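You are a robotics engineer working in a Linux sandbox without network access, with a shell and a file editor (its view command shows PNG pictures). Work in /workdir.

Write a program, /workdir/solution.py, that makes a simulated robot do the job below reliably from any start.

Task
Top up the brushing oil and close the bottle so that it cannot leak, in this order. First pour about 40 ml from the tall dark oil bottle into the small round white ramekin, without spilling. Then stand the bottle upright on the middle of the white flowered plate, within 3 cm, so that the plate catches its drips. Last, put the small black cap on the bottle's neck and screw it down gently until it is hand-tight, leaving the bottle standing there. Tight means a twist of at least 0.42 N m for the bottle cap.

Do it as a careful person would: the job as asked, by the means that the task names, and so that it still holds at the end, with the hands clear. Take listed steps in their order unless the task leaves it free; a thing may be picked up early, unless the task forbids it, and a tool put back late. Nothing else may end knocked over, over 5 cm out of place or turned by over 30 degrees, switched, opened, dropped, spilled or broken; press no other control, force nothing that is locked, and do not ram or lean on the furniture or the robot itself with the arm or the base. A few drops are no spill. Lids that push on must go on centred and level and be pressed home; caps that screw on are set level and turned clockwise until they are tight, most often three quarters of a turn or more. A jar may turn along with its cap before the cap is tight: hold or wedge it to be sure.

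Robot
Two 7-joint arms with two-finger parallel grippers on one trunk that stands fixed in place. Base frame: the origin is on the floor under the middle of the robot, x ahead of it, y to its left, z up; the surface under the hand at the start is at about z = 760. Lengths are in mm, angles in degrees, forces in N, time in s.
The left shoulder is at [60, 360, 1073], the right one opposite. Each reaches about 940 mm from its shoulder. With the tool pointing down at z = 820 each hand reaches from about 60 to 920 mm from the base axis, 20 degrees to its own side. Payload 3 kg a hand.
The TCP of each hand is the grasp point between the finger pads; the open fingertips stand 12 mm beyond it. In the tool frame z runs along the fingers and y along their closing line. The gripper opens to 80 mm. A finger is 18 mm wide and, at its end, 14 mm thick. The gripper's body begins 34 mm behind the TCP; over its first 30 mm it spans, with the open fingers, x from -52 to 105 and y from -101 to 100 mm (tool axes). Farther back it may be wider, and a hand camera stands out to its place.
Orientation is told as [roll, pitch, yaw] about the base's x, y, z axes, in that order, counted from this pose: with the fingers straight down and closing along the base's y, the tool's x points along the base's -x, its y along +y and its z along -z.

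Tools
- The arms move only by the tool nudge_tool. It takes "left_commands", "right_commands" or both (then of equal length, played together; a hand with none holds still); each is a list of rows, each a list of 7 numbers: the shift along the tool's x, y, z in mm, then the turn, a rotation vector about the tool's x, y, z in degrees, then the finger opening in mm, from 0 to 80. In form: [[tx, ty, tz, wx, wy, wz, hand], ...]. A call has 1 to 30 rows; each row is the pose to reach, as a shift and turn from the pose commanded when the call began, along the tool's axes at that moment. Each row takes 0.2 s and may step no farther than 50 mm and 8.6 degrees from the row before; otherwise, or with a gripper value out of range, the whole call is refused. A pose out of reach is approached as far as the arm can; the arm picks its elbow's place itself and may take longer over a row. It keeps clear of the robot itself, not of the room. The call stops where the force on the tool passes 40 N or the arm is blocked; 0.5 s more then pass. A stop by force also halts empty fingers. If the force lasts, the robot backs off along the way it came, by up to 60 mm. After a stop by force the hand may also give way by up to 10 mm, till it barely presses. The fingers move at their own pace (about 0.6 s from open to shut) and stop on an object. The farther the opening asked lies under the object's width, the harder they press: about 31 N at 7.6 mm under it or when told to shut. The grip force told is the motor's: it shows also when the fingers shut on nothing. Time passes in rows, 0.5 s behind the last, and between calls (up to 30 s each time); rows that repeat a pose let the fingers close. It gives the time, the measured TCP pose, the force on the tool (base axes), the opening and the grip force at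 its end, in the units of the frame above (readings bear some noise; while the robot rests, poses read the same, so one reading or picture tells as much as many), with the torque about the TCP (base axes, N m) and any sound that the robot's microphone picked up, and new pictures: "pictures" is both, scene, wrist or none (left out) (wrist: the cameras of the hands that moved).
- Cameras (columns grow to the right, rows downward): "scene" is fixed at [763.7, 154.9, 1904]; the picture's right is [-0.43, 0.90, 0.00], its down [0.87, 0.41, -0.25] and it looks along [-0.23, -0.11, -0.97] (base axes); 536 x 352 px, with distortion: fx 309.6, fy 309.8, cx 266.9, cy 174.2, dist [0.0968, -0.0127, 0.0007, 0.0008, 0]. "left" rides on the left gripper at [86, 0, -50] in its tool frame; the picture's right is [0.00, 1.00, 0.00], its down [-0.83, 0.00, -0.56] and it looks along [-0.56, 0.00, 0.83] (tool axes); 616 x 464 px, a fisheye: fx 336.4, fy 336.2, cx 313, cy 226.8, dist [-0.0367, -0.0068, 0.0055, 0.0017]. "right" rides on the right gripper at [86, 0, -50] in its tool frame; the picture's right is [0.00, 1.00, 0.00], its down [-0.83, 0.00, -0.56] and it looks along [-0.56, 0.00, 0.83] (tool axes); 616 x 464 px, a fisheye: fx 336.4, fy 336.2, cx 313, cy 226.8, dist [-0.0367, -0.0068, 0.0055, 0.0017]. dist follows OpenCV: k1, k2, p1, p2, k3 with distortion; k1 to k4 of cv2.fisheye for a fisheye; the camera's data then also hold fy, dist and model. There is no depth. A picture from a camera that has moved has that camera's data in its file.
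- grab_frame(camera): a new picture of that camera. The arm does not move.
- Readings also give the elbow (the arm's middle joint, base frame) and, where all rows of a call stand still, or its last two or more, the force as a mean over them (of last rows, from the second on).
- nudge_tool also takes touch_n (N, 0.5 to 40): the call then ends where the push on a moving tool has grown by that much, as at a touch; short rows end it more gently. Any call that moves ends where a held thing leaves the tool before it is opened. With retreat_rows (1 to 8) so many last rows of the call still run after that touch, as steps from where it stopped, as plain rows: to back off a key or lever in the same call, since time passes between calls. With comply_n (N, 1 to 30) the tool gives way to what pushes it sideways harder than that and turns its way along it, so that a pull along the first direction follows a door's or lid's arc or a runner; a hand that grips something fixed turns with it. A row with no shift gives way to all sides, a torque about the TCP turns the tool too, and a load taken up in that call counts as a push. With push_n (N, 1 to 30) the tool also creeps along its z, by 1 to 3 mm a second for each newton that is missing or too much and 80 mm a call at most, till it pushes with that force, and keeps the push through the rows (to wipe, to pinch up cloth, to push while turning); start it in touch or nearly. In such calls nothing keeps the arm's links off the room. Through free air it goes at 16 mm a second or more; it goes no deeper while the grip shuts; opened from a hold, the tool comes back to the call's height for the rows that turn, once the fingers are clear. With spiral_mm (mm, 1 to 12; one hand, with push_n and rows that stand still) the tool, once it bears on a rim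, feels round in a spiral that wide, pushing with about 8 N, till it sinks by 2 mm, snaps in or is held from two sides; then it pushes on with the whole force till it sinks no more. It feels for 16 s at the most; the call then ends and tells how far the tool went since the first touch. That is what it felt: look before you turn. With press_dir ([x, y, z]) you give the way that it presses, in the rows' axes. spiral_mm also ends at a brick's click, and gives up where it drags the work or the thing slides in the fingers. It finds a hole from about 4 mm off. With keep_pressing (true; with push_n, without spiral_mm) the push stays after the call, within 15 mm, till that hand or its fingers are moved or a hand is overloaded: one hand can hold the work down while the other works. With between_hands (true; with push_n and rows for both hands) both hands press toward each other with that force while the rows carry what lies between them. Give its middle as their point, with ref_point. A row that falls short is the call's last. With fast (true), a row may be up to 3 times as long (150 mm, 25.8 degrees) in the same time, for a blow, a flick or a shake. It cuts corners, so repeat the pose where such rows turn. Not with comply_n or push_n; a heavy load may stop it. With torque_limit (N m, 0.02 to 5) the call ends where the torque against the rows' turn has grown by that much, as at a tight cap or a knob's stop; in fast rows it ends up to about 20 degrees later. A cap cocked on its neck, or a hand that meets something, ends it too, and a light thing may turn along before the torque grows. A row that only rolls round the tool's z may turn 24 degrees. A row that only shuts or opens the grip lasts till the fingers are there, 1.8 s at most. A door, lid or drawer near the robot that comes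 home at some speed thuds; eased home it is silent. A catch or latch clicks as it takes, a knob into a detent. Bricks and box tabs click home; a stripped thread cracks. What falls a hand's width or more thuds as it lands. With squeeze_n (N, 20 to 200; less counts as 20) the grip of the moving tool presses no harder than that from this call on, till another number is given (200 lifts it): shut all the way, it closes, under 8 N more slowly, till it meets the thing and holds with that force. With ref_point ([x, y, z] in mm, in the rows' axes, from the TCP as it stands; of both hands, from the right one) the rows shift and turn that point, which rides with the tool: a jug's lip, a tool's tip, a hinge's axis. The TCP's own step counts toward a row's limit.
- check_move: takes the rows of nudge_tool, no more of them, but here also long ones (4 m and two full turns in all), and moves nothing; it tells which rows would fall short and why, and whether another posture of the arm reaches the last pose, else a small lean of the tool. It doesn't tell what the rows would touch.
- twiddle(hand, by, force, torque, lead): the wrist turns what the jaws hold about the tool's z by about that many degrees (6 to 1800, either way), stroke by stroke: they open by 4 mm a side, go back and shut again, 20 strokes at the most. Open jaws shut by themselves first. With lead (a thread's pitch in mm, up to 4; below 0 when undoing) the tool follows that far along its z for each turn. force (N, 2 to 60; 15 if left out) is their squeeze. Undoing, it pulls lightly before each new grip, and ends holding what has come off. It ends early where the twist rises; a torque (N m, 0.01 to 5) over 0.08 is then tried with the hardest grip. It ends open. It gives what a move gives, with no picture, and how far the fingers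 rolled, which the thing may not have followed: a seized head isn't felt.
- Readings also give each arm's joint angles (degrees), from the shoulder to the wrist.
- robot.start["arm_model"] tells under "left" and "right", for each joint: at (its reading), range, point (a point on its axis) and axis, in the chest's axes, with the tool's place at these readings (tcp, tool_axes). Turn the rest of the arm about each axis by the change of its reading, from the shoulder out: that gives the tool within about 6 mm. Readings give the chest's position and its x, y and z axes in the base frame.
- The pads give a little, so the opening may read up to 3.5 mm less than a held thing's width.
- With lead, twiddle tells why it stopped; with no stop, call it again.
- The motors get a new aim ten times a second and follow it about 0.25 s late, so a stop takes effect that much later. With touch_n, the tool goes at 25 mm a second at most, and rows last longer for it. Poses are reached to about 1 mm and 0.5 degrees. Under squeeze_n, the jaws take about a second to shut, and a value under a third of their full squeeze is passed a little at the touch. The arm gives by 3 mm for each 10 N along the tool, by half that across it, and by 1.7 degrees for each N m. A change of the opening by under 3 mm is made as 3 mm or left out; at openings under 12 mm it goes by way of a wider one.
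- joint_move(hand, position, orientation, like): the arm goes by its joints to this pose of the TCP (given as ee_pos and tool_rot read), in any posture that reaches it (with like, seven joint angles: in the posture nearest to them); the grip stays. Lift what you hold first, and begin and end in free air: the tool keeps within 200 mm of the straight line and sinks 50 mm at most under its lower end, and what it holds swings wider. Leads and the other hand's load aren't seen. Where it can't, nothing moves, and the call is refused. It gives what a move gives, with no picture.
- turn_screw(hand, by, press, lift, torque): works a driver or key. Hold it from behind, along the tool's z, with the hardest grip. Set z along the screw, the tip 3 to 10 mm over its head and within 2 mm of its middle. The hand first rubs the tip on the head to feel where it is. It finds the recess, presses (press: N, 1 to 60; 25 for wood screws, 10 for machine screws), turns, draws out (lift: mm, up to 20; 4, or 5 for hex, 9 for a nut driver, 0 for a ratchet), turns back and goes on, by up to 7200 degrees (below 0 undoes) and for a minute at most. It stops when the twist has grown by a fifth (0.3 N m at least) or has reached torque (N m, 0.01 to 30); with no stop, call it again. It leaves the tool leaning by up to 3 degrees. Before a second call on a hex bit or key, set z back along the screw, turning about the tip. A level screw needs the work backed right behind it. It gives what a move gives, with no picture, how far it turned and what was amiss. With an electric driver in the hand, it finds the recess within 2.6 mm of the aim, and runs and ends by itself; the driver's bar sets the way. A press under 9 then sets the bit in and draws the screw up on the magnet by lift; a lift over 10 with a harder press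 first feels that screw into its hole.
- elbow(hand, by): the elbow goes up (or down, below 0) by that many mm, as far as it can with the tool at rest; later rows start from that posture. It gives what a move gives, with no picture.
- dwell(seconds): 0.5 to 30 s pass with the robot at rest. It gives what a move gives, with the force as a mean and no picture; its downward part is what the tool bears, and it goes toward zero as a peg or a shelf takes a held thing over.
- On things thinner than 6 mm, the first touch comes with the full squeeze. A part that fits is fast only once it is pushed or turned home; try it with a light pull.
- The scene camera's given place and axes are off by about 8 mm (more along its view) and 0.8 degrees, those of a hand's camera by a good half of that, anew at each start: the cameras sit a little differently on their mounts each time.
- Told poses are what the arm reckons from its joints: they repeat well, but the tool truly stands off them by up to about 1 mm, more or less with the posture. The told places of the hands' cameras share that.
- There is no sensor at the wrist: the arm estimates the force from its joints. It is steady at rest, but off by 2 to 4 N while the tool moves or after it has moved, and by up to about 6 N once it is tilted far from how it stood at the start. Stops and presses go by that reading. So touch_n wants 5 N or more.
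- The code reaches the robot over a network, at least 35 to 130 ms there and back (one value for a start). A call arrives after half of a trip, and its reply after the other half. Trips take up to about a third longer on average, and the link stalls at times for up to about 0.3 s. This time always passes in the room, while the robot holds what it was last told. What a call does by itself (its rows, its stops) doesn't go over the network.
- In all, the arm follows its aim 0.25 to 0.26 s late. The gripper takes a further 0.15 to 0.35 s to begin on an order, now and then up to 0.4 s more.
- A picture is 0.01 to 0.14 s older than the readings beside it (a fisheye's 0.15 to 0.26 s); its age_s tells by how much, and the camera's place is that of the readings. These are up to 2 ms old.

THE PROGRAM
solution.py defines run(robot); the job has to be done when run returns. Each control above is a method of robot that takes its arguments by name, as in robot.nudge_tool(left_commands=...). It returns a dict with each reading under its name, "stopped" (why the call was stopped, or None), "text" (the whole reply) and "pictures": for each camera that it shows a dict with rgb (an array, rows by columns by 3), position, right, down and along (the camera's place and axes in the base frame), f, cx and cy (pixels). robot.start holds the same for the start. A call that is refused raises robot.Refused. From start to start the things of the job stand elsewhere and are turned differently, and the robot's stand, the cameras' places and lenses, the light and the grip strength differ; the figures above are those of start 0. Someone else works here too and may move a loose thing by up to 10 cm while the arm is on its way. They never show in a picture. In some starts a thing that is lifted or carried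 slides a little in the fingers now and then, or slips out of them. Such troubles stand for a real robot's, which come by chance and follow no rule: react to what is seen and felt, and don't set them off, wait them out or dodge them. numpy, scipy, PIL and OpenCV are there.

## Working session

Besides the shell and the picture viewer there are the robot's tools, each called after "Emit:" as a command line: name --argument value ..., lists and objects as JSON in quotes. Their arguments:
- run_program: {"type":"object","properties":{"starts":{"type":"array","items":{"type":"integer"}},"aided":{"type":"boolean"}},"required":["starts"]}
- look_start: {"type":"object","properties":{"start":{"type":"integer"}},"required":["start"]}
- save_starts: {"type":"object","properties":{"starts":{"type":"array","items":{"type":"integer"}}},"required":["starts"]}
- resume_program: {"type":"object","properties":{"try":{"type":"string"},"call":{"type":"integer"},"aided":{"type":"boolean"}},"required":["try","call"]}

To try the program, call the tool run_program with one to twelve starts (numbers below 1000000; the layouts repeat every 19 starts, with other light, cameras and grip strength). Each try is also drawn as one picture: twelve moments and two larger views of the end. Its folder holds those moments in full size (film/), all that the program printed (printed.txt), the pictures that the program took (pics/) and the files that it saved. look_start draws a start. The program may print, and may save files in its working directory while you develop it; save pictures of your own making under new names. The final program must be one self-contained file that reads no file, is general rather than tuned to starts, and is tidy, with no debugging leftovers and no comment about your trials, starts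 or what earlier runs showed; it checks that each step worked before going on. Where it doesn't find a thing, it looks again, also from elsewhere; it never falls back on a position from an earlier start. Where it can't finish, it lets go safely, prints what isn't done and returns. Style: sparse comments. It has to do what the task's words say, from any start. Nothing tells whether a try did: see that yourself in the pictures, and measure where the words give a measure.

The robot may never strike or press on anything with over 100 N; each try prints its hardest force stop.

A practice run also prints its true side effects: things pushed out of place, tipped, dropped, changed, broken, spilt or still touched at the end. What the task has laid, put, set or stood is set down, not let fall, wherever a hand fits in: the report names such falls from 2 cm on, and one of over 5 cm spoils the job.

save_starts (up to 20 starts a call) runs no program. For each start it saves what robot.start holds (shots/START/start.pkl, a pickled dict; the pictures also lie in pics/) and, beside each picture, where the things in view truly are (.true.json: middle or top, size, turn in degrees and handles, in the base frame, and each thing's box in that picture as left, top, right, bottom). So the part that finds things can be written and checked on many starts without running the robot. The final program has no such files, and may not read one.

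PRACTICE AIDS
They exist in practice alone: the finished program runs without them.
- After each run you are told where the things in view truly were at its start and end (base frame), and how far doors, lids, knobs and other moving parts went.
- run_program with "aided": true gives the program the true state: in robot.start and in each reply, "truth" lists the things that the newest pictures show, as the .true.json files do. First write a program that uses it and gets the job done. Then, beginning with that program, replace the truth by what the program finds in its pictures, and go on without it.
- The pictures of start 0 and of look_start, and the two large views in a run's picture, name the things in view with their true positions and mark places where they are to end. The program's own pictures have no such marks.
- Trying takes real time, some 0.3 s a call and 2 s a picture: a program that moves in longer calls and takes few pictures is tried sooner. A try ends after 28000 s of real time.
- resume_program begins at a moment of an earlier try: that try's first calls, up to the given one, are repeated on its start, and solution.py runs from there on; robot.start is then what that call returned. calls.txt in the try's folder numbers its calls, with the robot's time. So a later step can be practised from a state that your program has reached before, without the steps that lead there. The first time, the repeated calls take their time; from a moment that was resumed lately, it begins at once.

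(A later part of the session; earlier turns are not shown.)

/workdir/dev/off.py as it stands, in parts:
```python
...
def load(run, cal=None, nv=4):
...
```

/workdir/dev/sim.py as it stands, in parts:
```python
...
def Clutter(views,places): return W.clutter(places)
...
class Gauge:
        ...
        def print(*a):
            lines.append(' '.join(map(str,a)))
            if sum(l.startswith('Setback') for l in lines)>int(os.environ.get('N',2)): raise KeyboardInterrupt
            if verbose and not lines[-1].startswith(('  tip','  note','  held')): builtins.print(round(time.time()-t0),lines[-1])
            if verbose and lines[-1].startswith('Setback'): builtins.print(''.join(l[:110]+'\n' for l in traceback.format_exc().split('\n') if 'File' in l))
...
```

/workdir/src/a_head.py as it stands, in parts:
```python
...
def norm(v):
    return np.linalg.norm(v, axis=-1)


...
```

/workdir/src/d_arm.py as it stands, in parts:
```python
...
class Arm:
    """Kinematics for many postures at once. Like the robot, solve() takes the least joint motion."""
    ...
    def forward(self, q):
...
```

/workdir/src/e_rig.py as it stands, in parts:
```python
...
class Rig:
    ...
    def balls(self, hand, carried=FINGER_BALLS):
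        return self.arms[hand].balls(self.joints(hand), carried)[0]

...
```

```bash
cd /workdir && sed -n 420,810p src/g_job.py
```

```text
        def tip(tilt, rest=0):
            self.move_bottle([[np.interp(tilt, POUR_TILTS, column) for column in states.T]], rest=rest)
            view = rig.look(self.helper)
            if gauge.disturbed(view):
                return None
            self.poured = before + gauge.added(view)
            print("  tip", round(tilt, 2), rig.now["clock"], round(self.poured, 1), round(gauge.levels[-1], 2), round(np.median((gauge._cuts(view) * gauge.first_cuts).sum(1)), 2))
            return view

        tilt, readings = POUR_TILTS[0] + 2, []
        while view := tip(tilt):
            readings.append((rig.now["clock"], self.poured))
            (then, earlier), missing = readings[-3:][0], PORTION_ML - self.poured
            flow = (self.poured - earlier) / max(rig.now["clock"] - then, 1.0)
            if missing < 0.45 * flow:
                tip(tilt - 7, rest=10)
                return
            tilt = self.follow_slide(view)
            if self.poured - before < 1.5:
                tilt += np.interp(tilt, [72, 84], [1.8, 0.25 + 0.25 * missing / PORTION_ML])
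            else:
                tilt += np.clip(0.1 * (np.clip(missing / 4, 2, 3.5) - flow), -0.5, 0.25)
            if tilt > POUR_TILTS[-1] or len(readings) > 200 or not self.holding(self.carrier):
                raise Unfinished(f"the bottle gave only {self.poured:.0f} ml")

    # Standing the bottle on the plate

    def bring_to_plate(self):
        for _ in range(6):
            plan = self.plan_from(self.carrier, self.state, self.plate_legs(self.carrier, self.holds[self.carrier]))
            above = plan.routes[0][-1]
            self.make_way(plan.paths[0])
            self.move_bottle(plan.routes[0])
            self.watch_bottle(self.places["plate"], above[3], plan.paths[1])
            for height in (45, 12):
                view = self.rig.look(self.helper)
                self.check_bottle(view)
                if self.has_moved("plate", 8, view):
                    self.move_bottle([above])
                    break
                middle = self.places["plate"] + (PLATE_FLOOR + MIDDLE + height) * UP
                self.move_bottle([upright(middle, above[3])], step=12)
            else:
                return self.set_down("bottle", self.carrier)
        raise Unfinished("the plate did not stay put")

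    def check_standing(self):
        if not self.observe(lambda view: self.refind("bottle", [view])):
            self.places.pop("bottle")
            raise Unfinished("the bottle is not seen standing")
        print(f"The bottle stands {self.off_centre():.0f} mm from the plate's middle.")

    def stand_on_plate(self):
        if self.carrier not in self.holds:
            self.pick_up_bottle(self.plate_legs)
        self.bring_to_plate()
        self.let_go()
        self.check_standing()

    # The cap

    def seat(self):
        return self.places["bottle"] + (BOTTLE_HEIGHT - SEAT_DEPTH) * UP

    def cap_yaws(self):
        """A lying cap is taken across its axis, a standing one any way round."""
        return np.arange(-180, 180, 10) if abs(self.cap_top[2]) > 0.5 else bearing(self.cap_top) + np.array([0, 180])

    def plan_cap(self, hand, later_legs, others=NO_BALLS, holds=CAP_HOLDS):
        """The best way for a hand to take the cap and go on with it, as (cost, hold, plan)."""
        rig, options = self.rig, [(HOPELESS, None, None)]
        if self.capped:
            self.places["cap"] = self.seat()
        above = [upright(self.places["cap"] + OVER_CAP * UP, yaw) for yaw in self.cap_yaws()]
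        for hold, price in holds:
            legs = [Leg(single((-OVER_CAP, 0)), hold, ["cap"], others), *later_legs(hand, hold, others)]
            if plan := rig.plan(hand, rig.starts(hand, above, hold, 220 // len(above)), legs):
                options.append((plan.cost + price, hold, plan))
        return min(options, key=lambda option: option[0])

    def neck_legs(self, _hand, hold, others):
        return [Leg(cap_onto(self.seat()), hold, ["cap"], others), Leg(first_turn, at_cap(0), ["cap"], others)]

    def aside_legs(self, hand, hold, others):
        """To bare table beside the plate. A lying cap is set down tipped, so that it settles upright."""
        spots = self.rig.clutter.bare_spots(self.places["plate"])
        prices = norm((spots - self.rig.arms[self.capper or hand].shoulder - 400 * toward(0))[:, :2]) / 400
        lean = np.degrees(np.arcsin(-hold.R[0, 2]))

        def routes(state):
            top = self.cap_top @ hold.thing(*hold.tool(state))[1]
            tips = [0] if abs(top[2]) > 0.5 else [tip for tip in CAP_LEANS - lean if (turn("y", tip) @ top)[2] > 0.83]
            costs = prices + norm((spots - state[:3])[:, :2]) / 800
            for tip, i in itertools.product(tips, np.argsort(costs)[:3]):
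                spot = spots[i] + at_cap(lean + tip).offset - turn("y", tip) @ hold.offset
                for route, price in cap_ways(state, spot, (70, 200, OVER_NECK, MEETING[2] - TABLE), tip):
                    yield route, price + costs[i]
        return [Leg(routes, hold, ["cap"], others)]

    def hand_over_legs(self, hand, hold, others):
        return [Leg(cap_held_out(hand), hold, ["cap"], others)]

    def drawing_legs(self, _hand, hold, others):
        return [Leg(cap_drawn(self.rig.clutter), hold, ["cap"], others)]

    def steadying_grasp(self):
        """The grasp on the bottle that leaves the other hand the best way with the cap, and the cost of both."""
        unhindered = {hand: self.plan_cap(OTHER[hand], self.neck_legs)[0] for hand in HANDS}
        grasps = self.grasps([(STEADY, 0.0)], no_legs)
        best, least = grasps[0], HOPELESS
        for hand, hold, plan in sorted(grasps, key=lambda grasp: grasp[2].cost + unhindered[grasp[0]]):
            if plan.cost + unhindered[hand] + 1 < least:
                steadying = self.rig.arms[hand].balls(plan.joints)[0]
                cost = plan.cost + self.plan_cap(OTHER[hand], self.neck_legs, steadying)[0]
                print("  steady option", hand, plan.state[3], round(plan.cost, 2), round(unhindered[hand], 2), round(cost, 2))
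                if cost < least:
                    best, least = (hand, hold, plan), cost
        return best, least

    def spot_cap(self):
        self.know("cap")
        for _ in range(3):
            if not self.holds and norm(self.places["cap"] - self.rig.arms[self.helper].shoulder) > 1030:
                self.carrier = self.helper
                self.step_back()
            points = rings(self.places["cap"], (20, 100), 45)
            self.watch(Lookouts(self.rig, self.helper, points, (15, 35), (260, 340, 430, 560)))
            view = self.rig.look(self.helper)
            self.rig.clutter.carve([view])
            if not self.has_moved("cap", 80, view):
                break

    def sink(self, hold, state, opening):
        """Lowers the helper's empty hand. A pose in which it meets something is not tried again."""
        rig, hand = self.rig, self.helper
        if rig.carry(hand, hold, [state], step=5, opening=opening, touch_n=14):
            print("  bump", rig.now["stopped"])
            rig.dead_ends[hand].append(rig.pose(hand))
            rig.shift(hand, 110 * UP, step=15)
            raise Halted("the hand met something on its way to the cap")

    def reach_cap(self, later_legs):
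        """Brings the helper's open fingers round the cap. Gives the hold and the cap's route from there."""
        rig, hand, way_up = self.rig, self.helper, round(self.cap_top[2])
        for _ in range(5):
            _, hold, plan = self.plan_cap(hand, later_legs, self.balls(self.carrier))
            self.cap_barred = not plan
            if not plan:
                raise Unfinished("the cap is out of reach")
            rig.reach(hand, plan.paths[0][:1], self.balls(self.carrier))
            above, planned = plan.routes[0]
            print("  cap plan", hand, round(plan.cost, 2), hold.offset, above, plan.state, self.cap_top)
            for height in (90, 35, 0):
                seen = self.capped or self.refind("cap", [rig.look(hand)])
                skew = min(wrap(self.cap_yaws() - planned[3]), key=abs)
                moved = norm(self.places["cap"] - planned[:3]) > 12 or abs(skew) > 12
                if not seen or moved or round(self.cap_top[2]) != way_up:
                    break
                state = upright(self.places["cap"] + height * UP, planned[3] + skew)
                self.sink(hold, state, CAP_OPENING)
            else:
                return hold, [state, *plan.routes[1][1:]]
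            rig.carry(hand, hold, [above], step=20)
            if not seen:
                self.spot_cap()
            if round(self.cap_top[2]) != way_up:
                raise Unfinished("the cap lies another way up than it seemed")
        raise Unfinished("the cap did not stay put")

    def fetch_cap(self, later_legs):
        hold, route = self.reach_cap(later_legs)
        self.rig.grip(self.helper, 0)
        self.lift_off("cap", self.helper, hold)
        return self.carry_cap(route)

    def carry_cap(self, route):
        """Brings the cap just over the route's end, and gives that end."""
        hand, hold = self.helper, self.holds[self.helper]
        if self.holding(hand):
            with suppress(Halted):
                self.rig.carry(hand, hold, [*route[:-1], raised(route[-1], SEAT_DEPTH + 14)], swing=8)
                if self.holding(hand):
                    self.cap_top = hold.tool(route[-1])[1] @ hold.tool(route[0])[1].T @ self.cap_top
                    return route[-1]
        self.cap_top = UP
        raise Unfinished("the cap's way was barred" if self.holding(hand) else "the cap slipped from the fingers")

    def hand_cap_over(self):
        """The free hand takes the cap from its other end, with the fingers crosswise. Gives its route from there."""
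        rig, giver, taker, hold = self.rig, self.helper, self.carrier, at_cap(0)
        end, axes = self.holds[giver].thing(*rig.pose(giver))
        inward = np.r_[80 * axes[:, 2], 0, 0, 0]
        tcp = end + (CAP_HEIGHT - hold.offset[2]) * axes[:, 2]
        befores = [hold.state(tcp, axes @ turn("z", quarter)) - inward for quarter in (90, -90)]
        leg = Leg(lambda state: [([state, state + inward], 0.0)], hold, others=self.balls(giver))
        plan = rig.plan(taker, rig.starts(taker, befores, hold, 150), [leg, *self.aside_legs(taker, hold, NO_BALLS)])
        print("  hand over", plan and (round(plan.cost, 2), plan.routes[0][-1], plan.state))
        rig.reach(taker, plan.paths[0][:1] if plan else [], self.balls(giver))
        rig.carry(taker, hold, plan.routes[0], step=10, opening=CAP_OPENING)
        rig.grip(taker, 0)
        self.release(giver)
        self.carrier, self.holds[taker] = giver, hold
        rig.shift(giver, inward[:3], step=15)
        rig.park(giver, self.balls(taker), rig.arms[taker].balls(plan.paths[1]).reshape(-1, 4))
        return plan.routes[1]

    def best_mover(self, legs, holds=CAP_HOLDS):
        return min((self.plan_cap(hand, legs, holds=holds)[0], hand) for hand in HANDS)

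    def call_on(self, legs, holds=CAP_HOLDS):
        """Makes the hand that is best for this the helper, and tells whether there is one."""
        cost, hand = self.best_mover(legs, holds)
        if cost < HOPELESS:
            self.carrier = OTHER[hand]
            self.rig.park(self.carrier, self.balls(hand), np.r_[MEETING, 200][None])
        return cost < HOPELESS

    def draw_cap_out(self):
        """Draws a hemmed-in cap into the open, under a fingertip."""
        rig, hand = self.rig, self.helper
        _, hold, plan = self.plan_cap(hand, self.drawing_legs, self.balls(self.carrier), TIP_HOLDS)
        rig.reach(hand, plan.paths[0][:1] if plan else [], self.balls(self.carrier))
        start, end, above = plan.routes[1]
        print("  draw", hand, round(plan.cost, 2), hold.offset, start, end)
        self.sink(hold, raised(start, 25), 80)
        rig.shift(hand, -36 * UP, step=1.3, rest=0, touch_n=6)
        rig.shift(hand, (end - start)[:3], step=4, push_n=7, press_dir=(-UP @ rig.aims[hand][1]).tolist())
        rig.carry(hand, hold, [above], step=20)
        self.places["cap"] = end[:3]

    def move_cap_aside(self):
        legs = self.hand_over_legs if self.cap_top[2] < -0.5 else self.aside_legs
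        for attempt in range(2):
            if attempt:
                self.move_bottle_aside()
            if self.call_on(legs):
                self.lay_cap_aside(legs)
                return self.spot_cap()
            if self.call_on(self.drawing_legs, TIP_HOLDS):
                self.draw_cap_out()
                return self.spot_cap()
        raise Unfinished("the cap is out of reach")

    def lay_cap_aside(self, legs):
        """An upturned cap is righted on the way, by passing from hand to hand."""
        state = self.fetch_cap(legs)
        if legs == self.hand_over_legs:
            state = self.carry_cap(self.hand_cap_over())
        self.set_down("cap", self.helper, state[2] - 12)
        self.withdraw(self.helper)

    def hindrance(self, bottle, legs=no_legs, holds=CAP_HOLDS):
        """How hard the cap would be to get at with the bottle standing there."""
        home, self.places["bottle"] = self.places["bottle"], bottle
        cost = self.best_mover(legs, holds)[0]
        self.places["bottle"] = home
        return cost

    def free_cap(self):
        """Moves the cap aside now if the bottle, once on the plate, would bar the way to it."""
        later = self.hindrance(self.places["plate"])
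        print("  free cap", later)
        if later > 1.2 and self.hindrance(self.places["bottle"]) < later - 0.2:
            self.move_cap_aside()

    def move_bottle_aside(self):
        spots = self.rig.clutter.bare_spots(self.places["plate"])
        spots = spots[np.argsort(norm(spots - at_height(MEETING, TABLE)) - 0.5 * norm(spots - self.places["cap"]))]
        for spot in spots[:10]:
            if self.hindrance(spot) < 1.5 or self.hindrance(spot, self.drawing_legs, TIP_HOLDS) < 4:
                break
        else:
            raise Unfinished("the cap is out of reach")
        self.pick_up_bottle(lambda _hand, hold: standing_legs(spot, hold))
        plan = self.plan_from(self.carrier, self.state, standing_legs(spot, self.holds[self.carrier]))
        self.make_way(plan.paths[0])
        self.move_bottle([*plan.routes[0], raised(plan.routes[1][-1], 45)])
        self.set_down("bottle", self.carrier)
        self.step_back()

    def seat_cap(self, seated):
        """Feels the cap onto the neck and lets go, so that it settles level."""
        rig, hand, hold = self.rig, self.helper, self.holds[self.helper]
        for ahead in (0, 4, -4):
            rig.carry(hand, hold, [raised(seated, SEAT_DEPTH + 10, ahead)], step=10)
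            free = rig.force(hand)
            rig.shift(hand, -(SEAT_DEPTH + 16) * UP, step=1.5, rest=0, touch_n=6)
            touched = height = hold.thing(*rig.pose(hand))[0][2] - seated[2]
            if self.holding(hand) and touched > SEAT_DEPTH - 4:
                rig.shift(hand, 0.0, rest=4, push_n=8, spiral_mm=6, press_dir=(-UP @ rig.aims[hand][1]).tolist())
                height = hold.thing(*rig.pose(hand))[0][2] - seated[2]
            sunk, caught = max(SEAT_DEPTH, touched) - height > 4, norm((rig.force(hand) - free)[:2]) > 9
            print("  seat", touched, height, rig.force(hand) - free, hold.thing(*rig.pose(hand))[0] - seated[:3])
            if sunk or caught or not self.holding(hand):
                self.release(hand)
                self.capped, self.screwed = True, 0.0
                return seated
        raise Unfinished("the cap would not go onto the neck")

    def start_thread(self, state):
        rig, hand, hold = self.rig, self.helper, at_cap(0)
        route = self.plan_from(hand, state, [Leg(first_turn, hold, ["cap"], self.balls(self.carrier))]).routes[0]
        rig.carry(hand, hold, route[:2], swing=8, opening=CAP_OPENING)
        rig.grip(hand, 0)
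        if not self.holding(hand):
            self.capped, self.cap_top = False, UP
            self.stands("cap", *rig.pose(hand))
            raise Unfinished("the cap is not on the neck")
        before = rig.pose(hand)[1]
        rig.carry(hand, hold, route[1:], swing=8, push_n=6, torque_limit=0.35)
        self.screwed += to_rotvec(before.T @ rig.pose(hand)[1])[2]
        print("  first", rig.now["stopped"], self.screwed, rig.force(hand))

    def twiddle(self, by, torque):
        """Tells whether the twist rose to the torque."""
        rig, hand = self.rig, self.helper
        lead = THREAD_LEAD if by > 0 else -THREAD_LEAD
        stopped = rig.call("twiddle", hand, by=float(by), force=25, torque=float(torque), lead=lead)
        self.screwed += np.sign(by) * abs(rig.now.get("fingers rolled", 0.0))
        print("  twiddle", stopped, self.screwed, rig.pose(hand)[0])
        self.release(hand)
        return "torque asked" in (stopped or "")

    def screw_cap(self, state):
        """A twist that rises too soon means a cocked cap: it is backed off and started anew."""
        for torque in TIGHT_NM - np.array([0, 0.03, 0.06]):
            self.start_thread(state)
            firm = self.twiddle(540, torque)
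            if firm and self.screwed > LEAST_TURN:
                self.tight = True
                return print(f"The cap is tight at {torque:.2f} N m after {self.screwed:.0f} degrees.")
            if firm:
                self.twiddle(-self.screwed - 45, torque)
                self.screwed = 0.0
            state = upright(self.seat(), at_cap(0).state(*self.rig.pose(self.helper))[3])
        raise Unfinished("the cap did not come tight")

    def ready_cap(self):
        """Gets the cap upright and within reach. Gives the grasp that steadies the bottle meanwhile."""
        if not self.capped:
            self.spot_cap()
        for moves in range(6):
            if self.cap_top[2] > 0.5:
                grasp, cost = self.steadying_grasp()
                if self.capped or cost < 3.5 + 2 * moves and not self.cap_barred:
                    return grasp
                self.capper = OTHER[grasp[0]]
            self.move_cap_aside()
            if self.off_centre() > 20:
                self.stand_on_plate()
                self.step_back()
        raise Unfinished("the cap could not be set upright")

    def close_bottle(self):
        self.step_back()
        self.take_bottle(lambda: self.steadying_grasp()[0], self.ready_cap())
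        self.has_moved("plate", 0)
        if self.off_centre() > 20:
            raise Unfinished("the bottle is off the plate's middle")
        seated = self.reach_cap(self.neck_legs)[1][0] if self.capped else self.seat_cap(self.fetch_cap(self.neck_legs))
        self.screw_cap(seated)
        self.let_go()
        self.watch_bottle(self.places["bottle"], self.state[3])
        self.check_standing()

    def step_back(self):
        with suppress(Unfinished):
            self.let_go()
        for hand in (self.helper, self.carrier):
            with suppress(Unfinished):
                if hand not in self.holds:
                    self.rig.park(hand, self.balls(OTHER[hand]))


def run(robot):
    job, setbacks = Job(robot), Counter()
    for _ in range(14):
        if not job.steps_left() or max([job.rig.knocks, *setbacks.values()]) > 3:
            break
        name, step = job.steps_left()[0]
        try:
            step()
        except (Unfinished, ValueError, LookupError) as setback:
            print(f"Setback in the step '{name}': {setback}.")
            setbacks[str(setback)] += 1
            job.step_back()
    job.step_back()
    print(f"Not done: {'; '.join(name for name, _ in job.steps_left())}." if job.steps_left() else "Done.")
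```

```bash
cd /workdir && ls runs | tail -15; ls runs/*033*196* 2>/dev/null | head; cat dev/dump.py
```

```text
032_start180
032_start181
032_start183
033_start182
033_start185
033_start186
033_start187
033_start188
033_start189
033_start190
033_start192
033_start196
033_start199
033_start201
033_start208
calls.txt
debug.txt
film
film.png
log.pkl
pics
printed.txt
solution.py
import pickle,sys,numpy as np
np.set_printoptions(precision=1,suppress=True,linewidth=200)
log=pickle.load(open(f'/workdir/runs/{sys.argv[1]}/log.pkl','rb'))
a,b=int(sys.argv[2]),int(sys.argv[3])
for i in range(a,min(b+1,len(log))):
    n,k,o=log[i]
    if isinstance(o,str): print(i,n,'REFUSED',o[:200]); continue
    if n=='grab_frame': print(i,'pic',k['camera']); continue
    h=k.get('hand') or ('left' if 'left_commands' in k else 'right')
    rows=k.get(h+'_commands'); opts={x:y for x,y in k.items() if not x.endswith('commands') and x not in('hand','position','orientation','like')}
    print(i,n[:6],h[0],o['clock'],(len(rows),np.array(rows[-1])) if rows else '',opts or '','->',o[h+'_ee_pos'],o[h+'_tool_rot'],'F',o[h+'_contact_force'],'w',o[h+'_gripper_width'],'q',np.round(o[h+'_joint angles']).astype(int),(o['stopped'] or '')[:150])
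```

```bash
cd /workdir && python3 dev/dump.py 033_start196 178 192 | cut -c1-330; python3 - <<'E'
import pickle
log=pickle.load(open('/workdir/runs/033_start196/log.pkl','rb'))
for i in range(183,190):
    n,k,o=log[i]
    if n!='grab_frame': print(i,o['text'][:400].replace('\n',' | '))
E
```

```text
178 joint_ l 192.1   -> [734.9, 406.5, 1174.8] [-1.5, -4.5, 45.7] F [0.3, -0.7, 0.1] w 80.0 q [-5 19  2 78 -2 78 43] 
179 joint_ l 193.7   -> [789.8, 239.7, 1043.9] [-0.9, 6.4, 62.3] F [0.8, -0.6, -0.1] w 80.0 q [-4 41 19 65 -6 77 74] 
180 joint_ l 194.9   -> [797.2, 129.5, 976.2] [-0.1, 17.9, 70.0] F [0.9, -0.8, -0.1] w 80.0 q [ 0 53 24 55 -2 75 86] 
181 pic left
182 nudge_ l 200.5 (24, array([-34.9,  -3.1, 104. ,  -0.1,   0.1,  -0. ,  54. ])) {'touch_n': 14} -> [799.9, 129.0, 866.9] [-0.1, 17.9, 70.0] F [1.4, -1.0, 0.1] w 53.9 q [ 1 61 22 58 -2 65 84] 
183 pic left
184 nudge_ l 204.0 (14, array([-17.6,  -0.5,  52.5,  -0.1,   0.1,  -0. ,  54. ])) {'touch_n': 14} -> [800.4, 130.1, 811.3] [0.2, 18.2, 70.1] F [0.7, -0.4, -0.6] w 53.9 q [ 2 66 21 56 -2 62 82] 
185 pic left
186 nudge_ l 206.7 (10, array([-11.1,  -0.3,  33.2,  -0. ,  -0. ,  -0. ,  54. ])) {'touch_n': 14} -> [803.9, 128.9, 783.9] [-0.4, 18.0, 69.9] F [-0.5, -1.3, 0.8] w 53.9 q [ 3 70 21 52 -2 61 81] 
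187 nudge_ l 208.7 (4, array([0., 0., 0., 0., 0., 0., 0.]))  -> [803.4, 129.1, 784.2] [-0.5, 17.9, 70.1] F [3.0, -1.8, 11.8] w 32.2 q [ 3 70 21 54 -2 60 82] 
188 nudge_ l 211.2 (4, array([ 0.,  0.,  0.,  0.,  0.,  0., 54.]))  -> [803.2, 129.1, 784.1] [-0.5, 17.8, 70.1] F [0.8, -0.4, 1.1] w 54.2 q [ 3 70 20 54 -2 60 82] 
189 nudge_ l 213.2 (7, array([ 27.7,  -0.7, -85.6,   0. ,   0. ,   0. ,  54. ]))  -> [801.9, 130.6, 866.5] [0.1, 18.3, 70.0] F [1.2, -0.5, 0.1] w 54.2 q [ 2 61 21 57  0 66 83] 
190 joint_ l 214.6   -> [782.8, 112.7, 940.5] [-3.5, 14.6, 53.0] F [1.1, -0.4, 0.6] w 54.2 q [ 5 51 18 62  1 70 69] 
191 joint_ l 216.1   -> [740.2, 179.3, 1119.6] [-5.9, 3.1, 27.0] F [0.8, -0.9, 0.3] w 54.2 q [ 2 28 15 74 -1 77 43] 
192 joint_ l 217.7   -> [600.6, 267.8, 1266.6] [-0.1, -0.2, -0.2] F [0.8, 0.6, -0.1] w 54.2 q [ 1 -1  8 91  0 90  9] 
184 clock: 204.0 | left_ee_pos: [800.4, 130.1, 811.3] | left_tool_rot: [0.2, 18.2, 70.1] | left_contact_force: [0.7, -0.4, -0.6] | left_mean force: [0.8, -0.15, -0.73] | left_torque: [-0.18, 0.25, 0.19] | left_gripper_width: 53.9 | left_grasp_force: 0.1 | left_joint angles: [1.8, 66.4, 21.3, 55.8, -1.7, 62.5, 82.2] | left_elbow: [379.1, 320.1, 1128.9] | right_ee_pos: [459.8, -349.5, 1390.4] | right_tool_rot: [4.4, -14.3, -
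186 clock: 206.7 | left_ee_pos: [803.9, 128.9, 783.9] | left_tool_rot: [-0.4, 18.0, 69.9] | left_contact_force: [-0.5, -1.3, 0.8] | left_mean force: [-0.32, -1.51, 0.91] | left_torque: [-0.14, 0.03, 0.05] | left_gripper_width: 53.9 | left_grasp_force: 0.1 | left_joint angles: [2.8, 70.3, 20.7, 52.5, -1.8, 61.1, 81.4] | left_elbow: [382.1, 315.1, 1107.0] | right_ee_pos: [459.3, -349.8, 1390.5] | right_tool_rot: [4.4, -14.3,
187 clock: 208.7 | left_ee_pos: [803.4, 129.1, 784.2] | left_tool_rot: [-0.5, 17.9, 70.1] | left_contact_force: [3.0, -1.8, 11.8] | left_mean force: [1.91, -1.44, 7.55] | left_torque: [-0.23, 0.15, -0.01] | left_gripper_width: 32.2 | left_grasp_force: 37.8 | left_joint angles: [2.7, 69.7, 20.6, 53.5, -1.8, 60.5, 81.6] | left_elbow: [380.9, 315.9, 1110.0] | right_ee_pos: [459.7, -349.6, 1390.3] | right_tool_rot: [4.4, -14.3
188 clock: 211.2 | left_ee_pos: [803.2, 129.1, 784.1] | left_tool_rot: [-0.5, 17.8, 70.1] | left_contact_force: [0.8, -0.4, 1.1] | left_mean force: [0.85, -0.48, 1.22] | left_torque: [-0.06, 0.12, 0.09] | left_gripper_width: 54.2 | left_grasp_force: 0.1 | left_joint angles: [2.7, 69.5, 20.5, 53.8, -1.8, 60.4, 81.7] | left_elbow: [380.9, 315.9, 1111.0] | right_ee_pos: [459.9, -349.6, 1390.4] | right_tool_rot: [4.4, -14.3, -
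189 clock: 213.2 | left_ee_pos: [801.9, 130.6, 866.5] | left_tool_rot: [0.1, 18.3, 70.0] | left_contact_force: [1.2, -0.5, 0.1] | left_mean force: [1.18, -0.43, 0.33] | left_torque: [-0.18, 0.27, -0.12] | left_gripper_width: 54.2 | left_grasp_force: 0.1 | left_joint angles: [1.6, 61.2, 21.1, 56.8, -0.3, 66.3, 82.7] | left_elbow: [373.1, 320.9, 1158.1] | right_ee_pos: [459.9, -349.6, 1390.4] | right_tool_rot: [4.4, -14.3, -
```

```bash
cd /workdir && cat runs/033_start196/printed.txt | head -30; grep -n "note\|cap plan\|free cap" runs/033_start196/debug.txt | cut -c1-200 | head -40
```

```text
Poured 42 ml.
The bottle stands 1 mm from the plate's middle.
Setback in the step 'screw the cap on': the left arm was stopped: it fell short.
The bottle stands 3 mm from the plate's middle.
The cap is tight at 0.60 N m after 377 degrees.
The bottle stands 2 mm from the plate's middle.
Done.
real 1655
1:[14]   note bottle (array([823.9,  53.4,  23.1]), 0.74, 766)
2:[14]   note plate (array([627.6,  91.8]), 0.7, 313)
3:[14]   note ramekin (array([ 334.4, -209.5]), 0.81, 292)
4:[14]   note bottle (array([827.5,  51.4,  24.2]), 0.91, 932)
5:[14]   note plate (array([627.3,  92.2]), 0.98, 437)
6:[14]   note ramekin (array([ 334.6, -210.1]), 0.94, 347)
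7:[14]   note bottle (array([828.7,  51.5,  19.3]), 0.96, 983)
8:[14]   note plate (array([627.5,  92.2]), 0.99, 436)
9:[14]   note ramekin (array([ 334.8, -210.1]), 0.93, 346)
11:[14]   note cap (array([800.4, 129.4]), 0.96, 273)
12:[14]   note mill (array([770.9, 240.8]), 0.81, 612)
13:[14]   free cap 1.7051571429686692
15:[24]   note bottle (array([827.7,  52.5]), 0.82, 349)
16:[27]   note bottle (array([827.4,  52. ]), 0.77, 292)
17:[30]   note bottle (array([827.4,  52.2]), 0.76, 246)
18:[33]   note bottle (array([827.4,  52.2]), 0.81, 249)
19:[35]   note bottle (array([827.6,  54.1]), 0.97, 147)
23:[50]   note ramekin (array([ 334.8, -210. ]), 0.95, 59)
26:[55]   note ramekin (array([ 334.3, -210.6]), 0.94, 58)
118:[157]   note plate (array([626.9,  93.3]), 1.0, 63)
120:[159]   note plate (array([626.6,  93.6]), 0.85, 53)
122:[164]   note bottle (array([626.6,  94.3]), 0.99, 198)
125:[175]   note cap (array([796.8, 129.7]), 1.0, 59)
126:[180]   cap plan left 3.14 [ 0.   0.  16.5] [796.8 129.7 960.   70.    0.    0. ] [501.6 310.1 760.   70.    0.    0. ] [0. 0. 1.]
128:[181]   note cap (array([800.7, 129.5]), 1.0, 63)
130:[183]   note cap (array([800.6, 129.4]), 1.0, 67)
132:[185]   note cap (array([801. , 129.6]), 1.0, 67)
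135:[200]   note cap (array([804.3, 129.5]), 1.0, 57)
137:[212]   note bottle (array([628.3,  91.9]), 0.71, 312)
138:[215]   note bottle (array([628.2,  92.1]), 0.65, 259)
139:[218]   note bottle (array([628.1,  91.8]), 0.65, 225)
140:[221]   note bottle (array([627.9,  91.7]), 0.68, 229)
141:[223]   note bottle (array([626.2,  90.8]), 0.78, 163)
146:[243]   cap plan left 1.95 [ 0.   0.  16.5] [ 804.3  129.5  960.  -120.     0.     0. ] [ 829.4   39.3  760.  -180.     0.     0. ] [0. 0. 1.]
148:[244]   note cap (array([803.5, 129.3]), 1.0, 63)
150:[246]   note cap (array([803.4, 129.2]), 1.0, 66)
152:[248]   note cap (array([803.4, 129.2]), 1.0, 67)
155:[258]   note cap (array([830. ,  39.1]), 1.0, 67)
157:[265]   note bottle (array([442. , -11.8]), 0.81, 350)
158:[268]   note bottle (array([442.1, -10.9]), 0.78, 307)
```

```bash
cd /workdir && cat src/d_arm.py src/f_routes.py
```

```text
# ---------------------------------------------------------------- arms and free space

# Wrist, gripper body, the box on its back, and the camera on its stalk.
HAND_BALLS = np.array([(0, 0, z, 47) for z in (-245, -200, -155, -115)] + [(0, y, -112, 28) for y in (-64, 64)]
                      + [(0, y, -66, 35) for y in (-72, -36, 0, 36, 72)] + [(0, y, -52, 22) for y in (-84, 84)]
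                      + [(-40, -7, -56, 20), (-40, 7, -56, 20), (-36, 0, -70, 24)]
                      + [(55, 0, -80, 18), (96, 0, -63, 28)], float)
FINGER_BALLS = np.array([(0, side * y, z, 15) for side in (-1, 1) for y, z in ((46, 0), (56, -24))], float)


class Arm:
    """Kinematics for many postures at once. Like the robot, solve() takes the least joint motion."""

    def __init__(self, start, hand):
        model = start["arm_model"][hand]
        chest, axes = np.array(start["chest position"]), np.array(start["chest axes"])
        self.at = np.array(model["at"])
        self.low, self.high = np.array(model["range"]).T
        self.points = np.array(model["point"]) @ axes + chest
        self.axes = unit(np.array(model["axis"]) @ axes)
        self.tcp = np.array(model["tcp"]) @ axes + chest
        self.R = Rotation.from_matrix((np.array(model["tool_axes"]) @ axes).T).as_matrix()
        self.skew = np.cross(np.eye(3), self.axes[:, None])
        self.shoulder, self.mirror = self.points[0], -1 if hand == "left" else 1

    def forward(self, q):
        angles = np.radians(np.atleast_2d(q) - self.at)[..., None, None]
        R, t = np.tile(np.eye(3), (len(angles), 1, 1)), 0.0
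        points, axes = np.empty((2, len(angles), 7, 3))
        for i, K in enumerate(self.skew):
            points[:, i], axes[:, i] = R @ self.points[i] + t, R @ self.axes[i]
            R = R @ (np.eye(3) + np.sin(angles[:, i]) * K + (1 - np.cos(angles[:, i])) * (K @ K))
            t = points[:, i] - R @ self.points[i]
        return R @ self.tcp + t, R @ self.R, points, axes

    def solve(self, q, p, R, steps=3):
        q = np.atleast_2d(q).astype(float)
        for step in range(steps + 1):
            now_p, now_R, points, axes = self.forward(q)
            error = np.c_[p - now_p, 300 * Rotation.from_matrix(R @ now_R.transpose(0, 2, 1)).as_rotvec()]
            if step == steps:
                return q, norm(error)
            J = np.concatenate([np.cross(axes, now_p[:, None] - points), 300 * axes], 2)
            move = (J @ np.linalg.solve(J.transpose(0, 2, 1) @ J + 100 * np.eye(6), error[..., None]))[..., 0]
            move *= 0.4 / np.maximum(abs(move).max(1, keepdims=True), 0.4)
            q = np.clip(q + np.degrees(move), self.low, self.high)

    def postures(self, p, R, now, tries):
        """Distinct ways to reach the poses with the shoulder forward, and which pose each one reaches."""
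        low, high = self.low.copy(), self.high.copy()
        low[:3], high[:3] = (-90, -30, -80), (90, 80, 80)
        seeds = np.random.default_rng(0).uniform(low, high, (len(p), tries, 7))
        seeds[:, :2] = now, self.at
        which = np.repeat(np.arange(len(p)), tries)
        q, error = self.solve(seeds.reshape(-1, 7), p[which], R[which], 35)
        good = (error < 1) & (abs(q[:, 0]) < 125) & (abs(q[:, 2]) < 125)
        q, which = q[good], which[good]
        distinct = np.unique(np.c_[which, np.round(q / 12)], axis=0, return_index=True)[1]
        return q[distinct], which[distinct]

    def margin(self, q):
        """Degrees left before a joint's end, a straight elbow or a wrist folded onto the forearm."""
        return np.min([np.minimum(q - self.low, self.high - q).min(1), q[:, 3] - 30, 160 - q[:, 5]], axis=0)

    def balls(self, q, carried=FINGER_BALLS):
        """Balls (x, y, z, radius) that cover the arm, the hand and what it carries."""
        p, R, points, axes = self.forward(q)
        elbow, wrist = points[:, 3], points[:, 4]
        fore = axes[:, 4] * np.sign((axes[:, 4] * (wrist - elbow)).sum(1, keepdims=True))
        links = [(points[:, 1] + self.mirror * 80 * axes[:, 1], 68)]
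        links += [(points[:, 2] + k * (points[:, 1] - points[:, 2]), 68) for k in (0.2, 0.5)]
        links += [(elbow + k * axes[:, 3], 62) for k in (-50, 50)]
        links += [(wrist - back * fore + self.mirror * aside * axes[:, 5], radius) for back, aside, radius in
                  ((330, 0, 62), (260, 0, 62), (200, 20, 62), (140, 75, 45), (80, 85, 45), (0, 72, 62), (0, 0, 52))]
        on_tool = np.r_[HAND_BALLS, carried]
        centres = np.hstack([np.stack([c for c, _ in links], 1), p[:, None] + on_tool[:, :3] @ R.transpose(0, 2, 1)])
        radii = np.r_[[r for _, r in links], on_tool[:, 3]]
        return np.dstack([centres, np.broadcast_to(radii, centres.shape[:2])])


def gap_between(balls, others):
    gaps = (cdist(balls[..., :3].reshape(-1, 3), others[:, :3]) - others[:, 3]).min(1, initial=999.0)
    return (gaps.reshape(balls.shape[:2]) - balls[..., 3]).min(1)


class Clutter:
    """What stands on the table: posts (radius, height) for the things found, and for all else
    a height map carved out of what the views show as bare wood."""

    POSTS = {"bottle": [(36, 238), (16, 311)], "ramekin": [(45, 46)], "plate": [(95, 18)], "cap": [(17, 18)],
             "mill": [(28, 160), (17, 170), (7, 180)]}
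    SPACING = np.array([10.0, 10.0, 5.0])
    DISH_HEIGHT, UNSEEN_HEIGHT = 90.0, 350.0

    def __init__(self, views, places):
        self.places, self.views = places, []
        cells = grid(self.SPACING[0], TABLE)
        self.corner, self.levels = cells[0, 0], np.arange(10, self.DISH_HEIGHT + 1, 10)
        self.voxels = cells[:, :, None] + self.levels[:, None] * UP
        self.bare = np.zeros(self.voxels.shape[:3], bool)
        for name, p in places.items():
            self.bare[norm(cells[..., :2] - p[:2]) < self.POSTS[name][0][0] + 14] = True
        self.carve(views)

    def carve(self, views):
        self.views += views
        for view in views:
            red, green, blue = cv2.blur(view.rgb, (3, 3)).transpose(2, 0, 1)
            wood = (green < 0.72 * red) & (blue < 0.62 * red) & (red > 45)
            hue = cv2.blur((green - blue) / np.maximum(red - blue, 20), (5, 5))
            wood &= hue > 0.55 * np.median(np.r_[hue[wood], 0.3])
            values, clear = view.look_up(cv2.erode(wood.astype(np.float32), np.ones((5, 5))), self.voxels)
            self.bare |= clear & (values > 0.6)
        filled = ~self.bare
        for level in range(1, len(self.levels)):
            filled[..., level] &= ndimage.binary_dilation(filled[..., level - 1], iterations=3)
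        self.heights = (filled * self.levels).max(2)
        self.heights[:, 0] = self.UNSEEN_HEIGHT
        free = np.arange(0, 500, self.SPACING[2]) > self.heights[..., None]
        self.distance = ndimage.distance_transform_edt(free, sampling=self.SPACING)

    def gap(self, balls, skip=()):
        index = np.moveaxis((balls[..., :3] - self.corner) / self.SPACING, -1, 0)
        distance = ndimage.map_coordinates(self.distance, index, order=1, mode="nearest")
        for name, p in self.places.items():
            if name not in skip:
                aside = norm(balls[..., :2] - p[:2])
                for radius, height in self.POSTS[name]:
                    above = balls[..., 2] - TABLE - height
                    distance = np.minimum(distance, np.hypot(np.maximum(aside - radius, 0), np.maximum(above, 0)))
        return (distance - balls[..., 3]).min(-1)

    def bare_spots(self, centre):
        """Spots round a centre that some view showed as even wood, and where nothing stands now."""
        spots = rings(centre, (210, 250), 15)
        discs = spots[:, None] + rings((0, 0, 0), range(6, 50, 7), 15)
        seen = [view.look_up(cv2.GaussianBlur(view.rgb[..., 1], (0, 0), 1.5), discs) for view in self.views]
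        even = np.any([clear.all(1) & (np.ptp(np.log(green + 30), axis=1) < 0.2) for green, clear in seen], axis=0)
        return spots[even & (self.gap(np.c_[spots + 80 * UP, np.full(len(spots), 77)][:, None], ["cap"]) > 0)]

    def tall_things(self):
        return np.array([(*(p + z * UP), radius) for name, p in self.places.items()
                         for radius, height in self.POSTS[name] for z in range(30, height - radius, 25)]).reshape(-1, 4)


# ---------------------------------------------------------------- holds and routes

# The bottle's state is that of its middle, the cap's that of its foot.
MIDDLE = BOTTLE_HEIGHT / 2
BOTTLE_BALLS = np.array([(0, 0, z - MIDDLE, 36 if z < 230 else 17) for z in (25, 70, 115, 160, 205, 258, 292)])
KNUCKLE_BALLS = np.array([(0, y, -26, 12) for y in (-44, 44)], float)
BOTTLE_LIFT, OVER_CAP, OVER_NECK, SEAT_DEPTH = 125.0, 200.0, 360.0, 10.0
CAP_LEANS = np.array([0, 10, -10, 18, -18, 26, -24, 34, 40, 46])
MEETING = np.array([520.0, 0.0, TABLE + 440])
POUR_TILTS, POUR_GAPS, SAFE_TILT = np.array([66.0, 74.0, 82.0, 90.0, 98.0]), (34, 30, 25, 18, 18), 48.0
GRIP_LEAN, FIRST_TURN = 6.0, 100.0
WAY_OUT = ((0, 45), (15, 80), (80, 130))


def at_bottle(height, lean=GRIP_LEAN, shape=NO_BALLS):
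    return Hold((-4, 0, height - MIDDLE), turn("y", lean) @ sideways(0), shape)


def at_cap(lean):
    return Hold((0, 0, 15 + abs(lean) / 12), downward(0, lean), fingers=KNUCKLE_BALLS)


def on_cap(lean, side):
    """One tip of the wide open fingers stands on the cap."""
    R, tip = downward(0, lean), (-5 * np.sign(lean), 47 * side, 12)
    return Hold(CAP_HEIGHT * UP - R @ tip, R, fingers=KNUCKLE_BALLS * (1, 1.3, 1, 1))


CAP_HOLDS = [(at_cap(lean), abs(lean) / 100) for lean in CAP_LEANS]
TIP_HOLDS = [(on_cap(lean, side), abs(lean) / 100) for lean in (-24, -12, 12, 26, 40) for side in (-1, 1)]
# A low grip is near the balance point. The steadying one is as high as leaves room for the cap.
CARRY_HOLDS = [(at_bottle(134), 0.0), (at_bottle(147), 0.7)]
STEADY = at_bottle(188, 0)


def upright(p, heading):
    return np.r_[p, heading, 0, 0]


def raised(state, by, back=0.0):
    return state + np.r_[by * UP - back * toward(state[3]), 0, 0, 0]


def turned(state, by):
    return state + np.array([0, 0, 0, by, 0, 0])


def no_legs(*_):
    return []


def single(*moves):
    """One route only: moves (up, back) from where it begins."""
    return lambda state: [([state] + [raised(state, *move) for move in moves], 0.0)]


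def approach(state):
    """From above the bottle's top, down beside it, and in."""
    return [raised(state, up, back) for up, back in ((240, 130), *WAY_OUT[::-1], (0, 0))]


def pour_states(clutter, azimuth, spin):
    """The mouth stays just short of the ramekin's middle, as low as the bottle's body allows."""
    axes = Rotation.from_euler("ZY", [(azimuth, tilt) for tilt in POUR_TILTS], degrees=True).apply(UP)
    mouths = clutter.places["ramekin"] - 9 * toward(azimuth) + (RIM_HEIGHT + np.arange(40, 260, 4.0))[:, None] * UP
    middles = mouths[:, None] - MIDDLE * axes
    balls = middles[:, :, None] + BOTTLE_BALLS[:, 2:3] * axes[:, None]
    radii = np.broadcast_to(BOTTLE_BALLS[:, 3:], (*balls.shape[:-1], 1))
    lowest = np.argmax(clutter.gap(np.concatenate([balls, radii], -1), ["bottle"]) > POUR_GAPS, axis=0)
    return np.array([np.r_[middles[k, i], azimuth, POUR_TILTS[i], spin] for i, k in enumerate(lowest)])


def above_ramekin(pour):
    return np.r_[at_height(pour[0], max(pour[0, 2], TABLE + BOTTLE_LIFT + 130)), pour[0, 3], SAFE_TILT, pour[0, 5]]


def crossings(state, goal):
    """Ways over the dishes to a goal, as (halfway state, whole turns added to the goal, price)."""
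    for turns in range(-720, 721, 360):
        if abs((goal - state)[[3, 5]].sum() + turns) < 215:
            for tilt, up in ((SAFE_TILT / 2, 10), (SAFE_TILT - 5, 10), (SAFE_TILT / 2, 150)):
                halfway = raised((state + turned(goal, turns)) / 2, up)
                halfway[4] = tilt
                yield halfway, turns, up / 1000


def to_ramekin(clutter):
    pours = [pour_states(clutter, azimuth, spin) for azimuth in range(-180, 180, 20) for spin in (-40, 0, 40)]

    def routes(state):
        for pour in pours:
            awkward = (pour[-2, 2] - TABLE - RIM_HEIGHT - 40) / 40 + abs(pour[0, 5]) / 400
            for halfway, turns, price in crossings(state, above_ramekin(pour)):
                yield [state, halfway, *turned([above_ramekin(pour), *pour], turns)], price + awkward
    return routes


def tilt_back(clutter):
    def routes(state):
        pour = pour_states(clutter, state[3], state[5])
        yield [*pour[::-1], above_ramekin(pour)], 0.0
    return routes


def bottle_over(foot):
    def routes(state):
        for heading in range(-180, 180, 15):
            goal = upright(foot + (MIDDLE + BOTTLE_LIFT) * UP, heading)
            for halfway, turns, price in crossings(state, goal):
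                yield [state, halfway, turned(goal, turns)], price
    return routes


def standing_legs(foot, hold):
    empty = Hold(hold.offset, hold.R)
    return [Leg(bottle_over(foot), hold, ["bottle"]), Leg(single((-BOTTLE_LIFT, 0)), empty, ["bottle"]),
            Leg(single(*WAY_OUT), empty, ["bottle"])]


def cap_ways(state, spot, heights, tip=0.0):
    """Straight up, across at one of the heights over the table while turning, and straight down."""
    for change, height in itertools.product(range(-180, 181, 20), heights):
        goal = np.r_[spot, state[3] + state[5] + change, tip, 0]
        yield ([state, raised(state, TABLE + height - state[2]), raised(goal, TABLE + height - goal[2]), goal],
               abs(change) / 800 + (height - heights[0]) / 800)


def cap_onto(spot):
    return lambda state: cap_ways(state, spot, [OVER_NECK])


def cap_drawn(clutter):
    """Along the table to where there is more room, and up."""
    def routes(state):
        for end in ring(state[:3], 70, range(0, 360, 30)):
            low = np.c_[np.linspace(state[:3], end, 4)[1:] + 25 * UP, [CAP_RADIUS] * 3]
            if clutter.gap(low[None], ["cap"])[0] > 0:
                room = clutter.gap(np.r_[end + 110 * UP, 0][None, None], ["cap"])[0]
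                goal = upright(end, state[3])
                yield [state, goal, raised(goal, OVER_CAP)], norm(end - MEETING) / 200 - room / 50
    return routes


def cap_held_out(hand):
    """Up, and on to between the arms, with its lower end toward the other hand."""
    def routes(state):
        for aside, change in itertools.product((75, 90, 105), range(-180, 181, 30)):
            azimuth = aside if hand == "left" else -aside
            first = np.r_[state[:3], azimuth, 0, state[3] - azimuth]
            yield [first, raised(first, OVER_NECK), np.r_[MEETING, azimuth, 90, first[5] + change]], abs(change) / 800
    return routes


def first_turn(state):
    for back in range(-120, 241, 20):
        yield [state, turned(state, back), turned(state, back - FIRST_TURN)], abs(back) / 2000


def from_aside(heading, best):
    """A price on a camera's azimuth that is least where it lies that many degrees to either side of the heading."""
    return lambda azimuths: ((abs(wrap(azimuths - heading)) - best) / 75) ** 2
```

```bash
cd /workdir && export OMP_NUM_THREADS=1 OPENBLAS_NUM_THREADS=1 && python3 - <<'E'
import pickle,numpy as np,solution as S
np.set_printoptions(precision=1,suppress=True,linewidth=200)
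log=pickle.load(open('/workdir/runs/033_start196/log.pkl','rb'))
print(log[0][0], list(log[0][2].keys())[:30] if isinstance(log[0][2],dict) else log[0][2])
import glob
start=log[0][2]
if 'arm_model' not in start:
    start=pickle.load(open(sorted(glob.glob('shots/*/start.pkl'))[0],'rb'))
arm=S.Arm(start,'left')
for i in (184,186,187):
    q=np.array(log[i][2]['left_joint angles'])
    b=arm.balls(q,S.KNUCKLE_BALLS)[0]
    print(i,q,arm.forward(q)[0])
    for name,p in (('bottle',(626.6,94.3)),('mill',(770.9,240.8))):
        aside=S.norm(b[:,:2]-p)
        d=np.min([np.hypot(np.maximum(aside-r,0),np.maximum(b[:,2]-760-h,0)) for r,h in S.Clutter.POSTS[name]],0)-b[:,3]
        k=np.argsort(d)[:3]
        print('  ',name,[(int(j),round(d[j],1),b[j]) for j in k])
E
```

```text
start ['stopped', 'text', 'clock', 'left_ee_pos', 'left_tool_rot', 'left_contact_force', 'left_torque', 'left_gripper_width', 'left_grasp_force', 'left_joint angles', 'left_elbow', 'right_ee_pos', 'right_tool_rot', 'right_contact_force', 'right_torque', 'right_gripper_width', 'right_grasp_force', 'right_joint angles', 'right_elbow', 'chest position', 'chest axes', 'pictures', 'arm_model']
184 [ 1.8 66.4 21.3 55.8 -1.7 62.5 82.2] [[800.4 130.9 810.3]]
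   bottle [(9, np.float64(8.8), array([ 656.3,  157.2, 1075.9,   45. ])), (10, np.float64(19.0), array([ 723.9,  143.2, 1033.4,   62. ])), (8, np.float64(38.2), array([ 609.4,  186.1, 1101.6,   45. ]))]
   mill [(17, np.float64(2.4), array([752.6, 185.4, 917. ,  28. ])), (22, np.float64(10.0), array([740. , 174.7, 873.4,  35. ])), (15, np.float64(12.3), array([813.2, 164.5, 919.5,  47. ]))]
186 [ 2.8 70.3 20.7 52.5 -1.8 61.1 81.4] [[804.5 129.  783.3]]
   bottle [(9, np.float64(6.8), array([ 658.8,  153.9, 1049.2,   45. ])), (10, np.float64(11.9), array([ 725.8,  140.5, 1005.7,   62. ])), (8, np.float64(28.5), array([ 612.1,  182.5, 1075.7,   45. ]))]
   mill [(17, np.float64(3.1), array([755.5, 183.7, 889.3,  28. ])), (11, np.float64(6.4), array([739. , 207.7, 983.5,  52. ])), (14, np.float64(8.5), array([819.9, 174.5, 930.7,  47. ]))]
187 [ 2.7 69.7 20.6 53.5 -1.8 60.5 81.6] [[804.  129.4 784.3]]
   bottle [(9, np.float64(6.2), array([ 657.6,  153.9, 1050.3,   45. ])), (10, np.float64(10.6), array([ 724.4,  140.4, 1006.4,   62. ])), (8, np.float64(28.8), array([ 611.2,  182.6, 1077.2,   45. ]))]
   mill [(17, np.float64(3.4), array([754.4, 183.7, 890.3,  28. ])), (11, np.float64(7.7), array([737.6, 207.7, 984.4,  52. ])), (14, np.float64(8.0), array([818.7, 174.6, 931.8,  47. ]))]
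```

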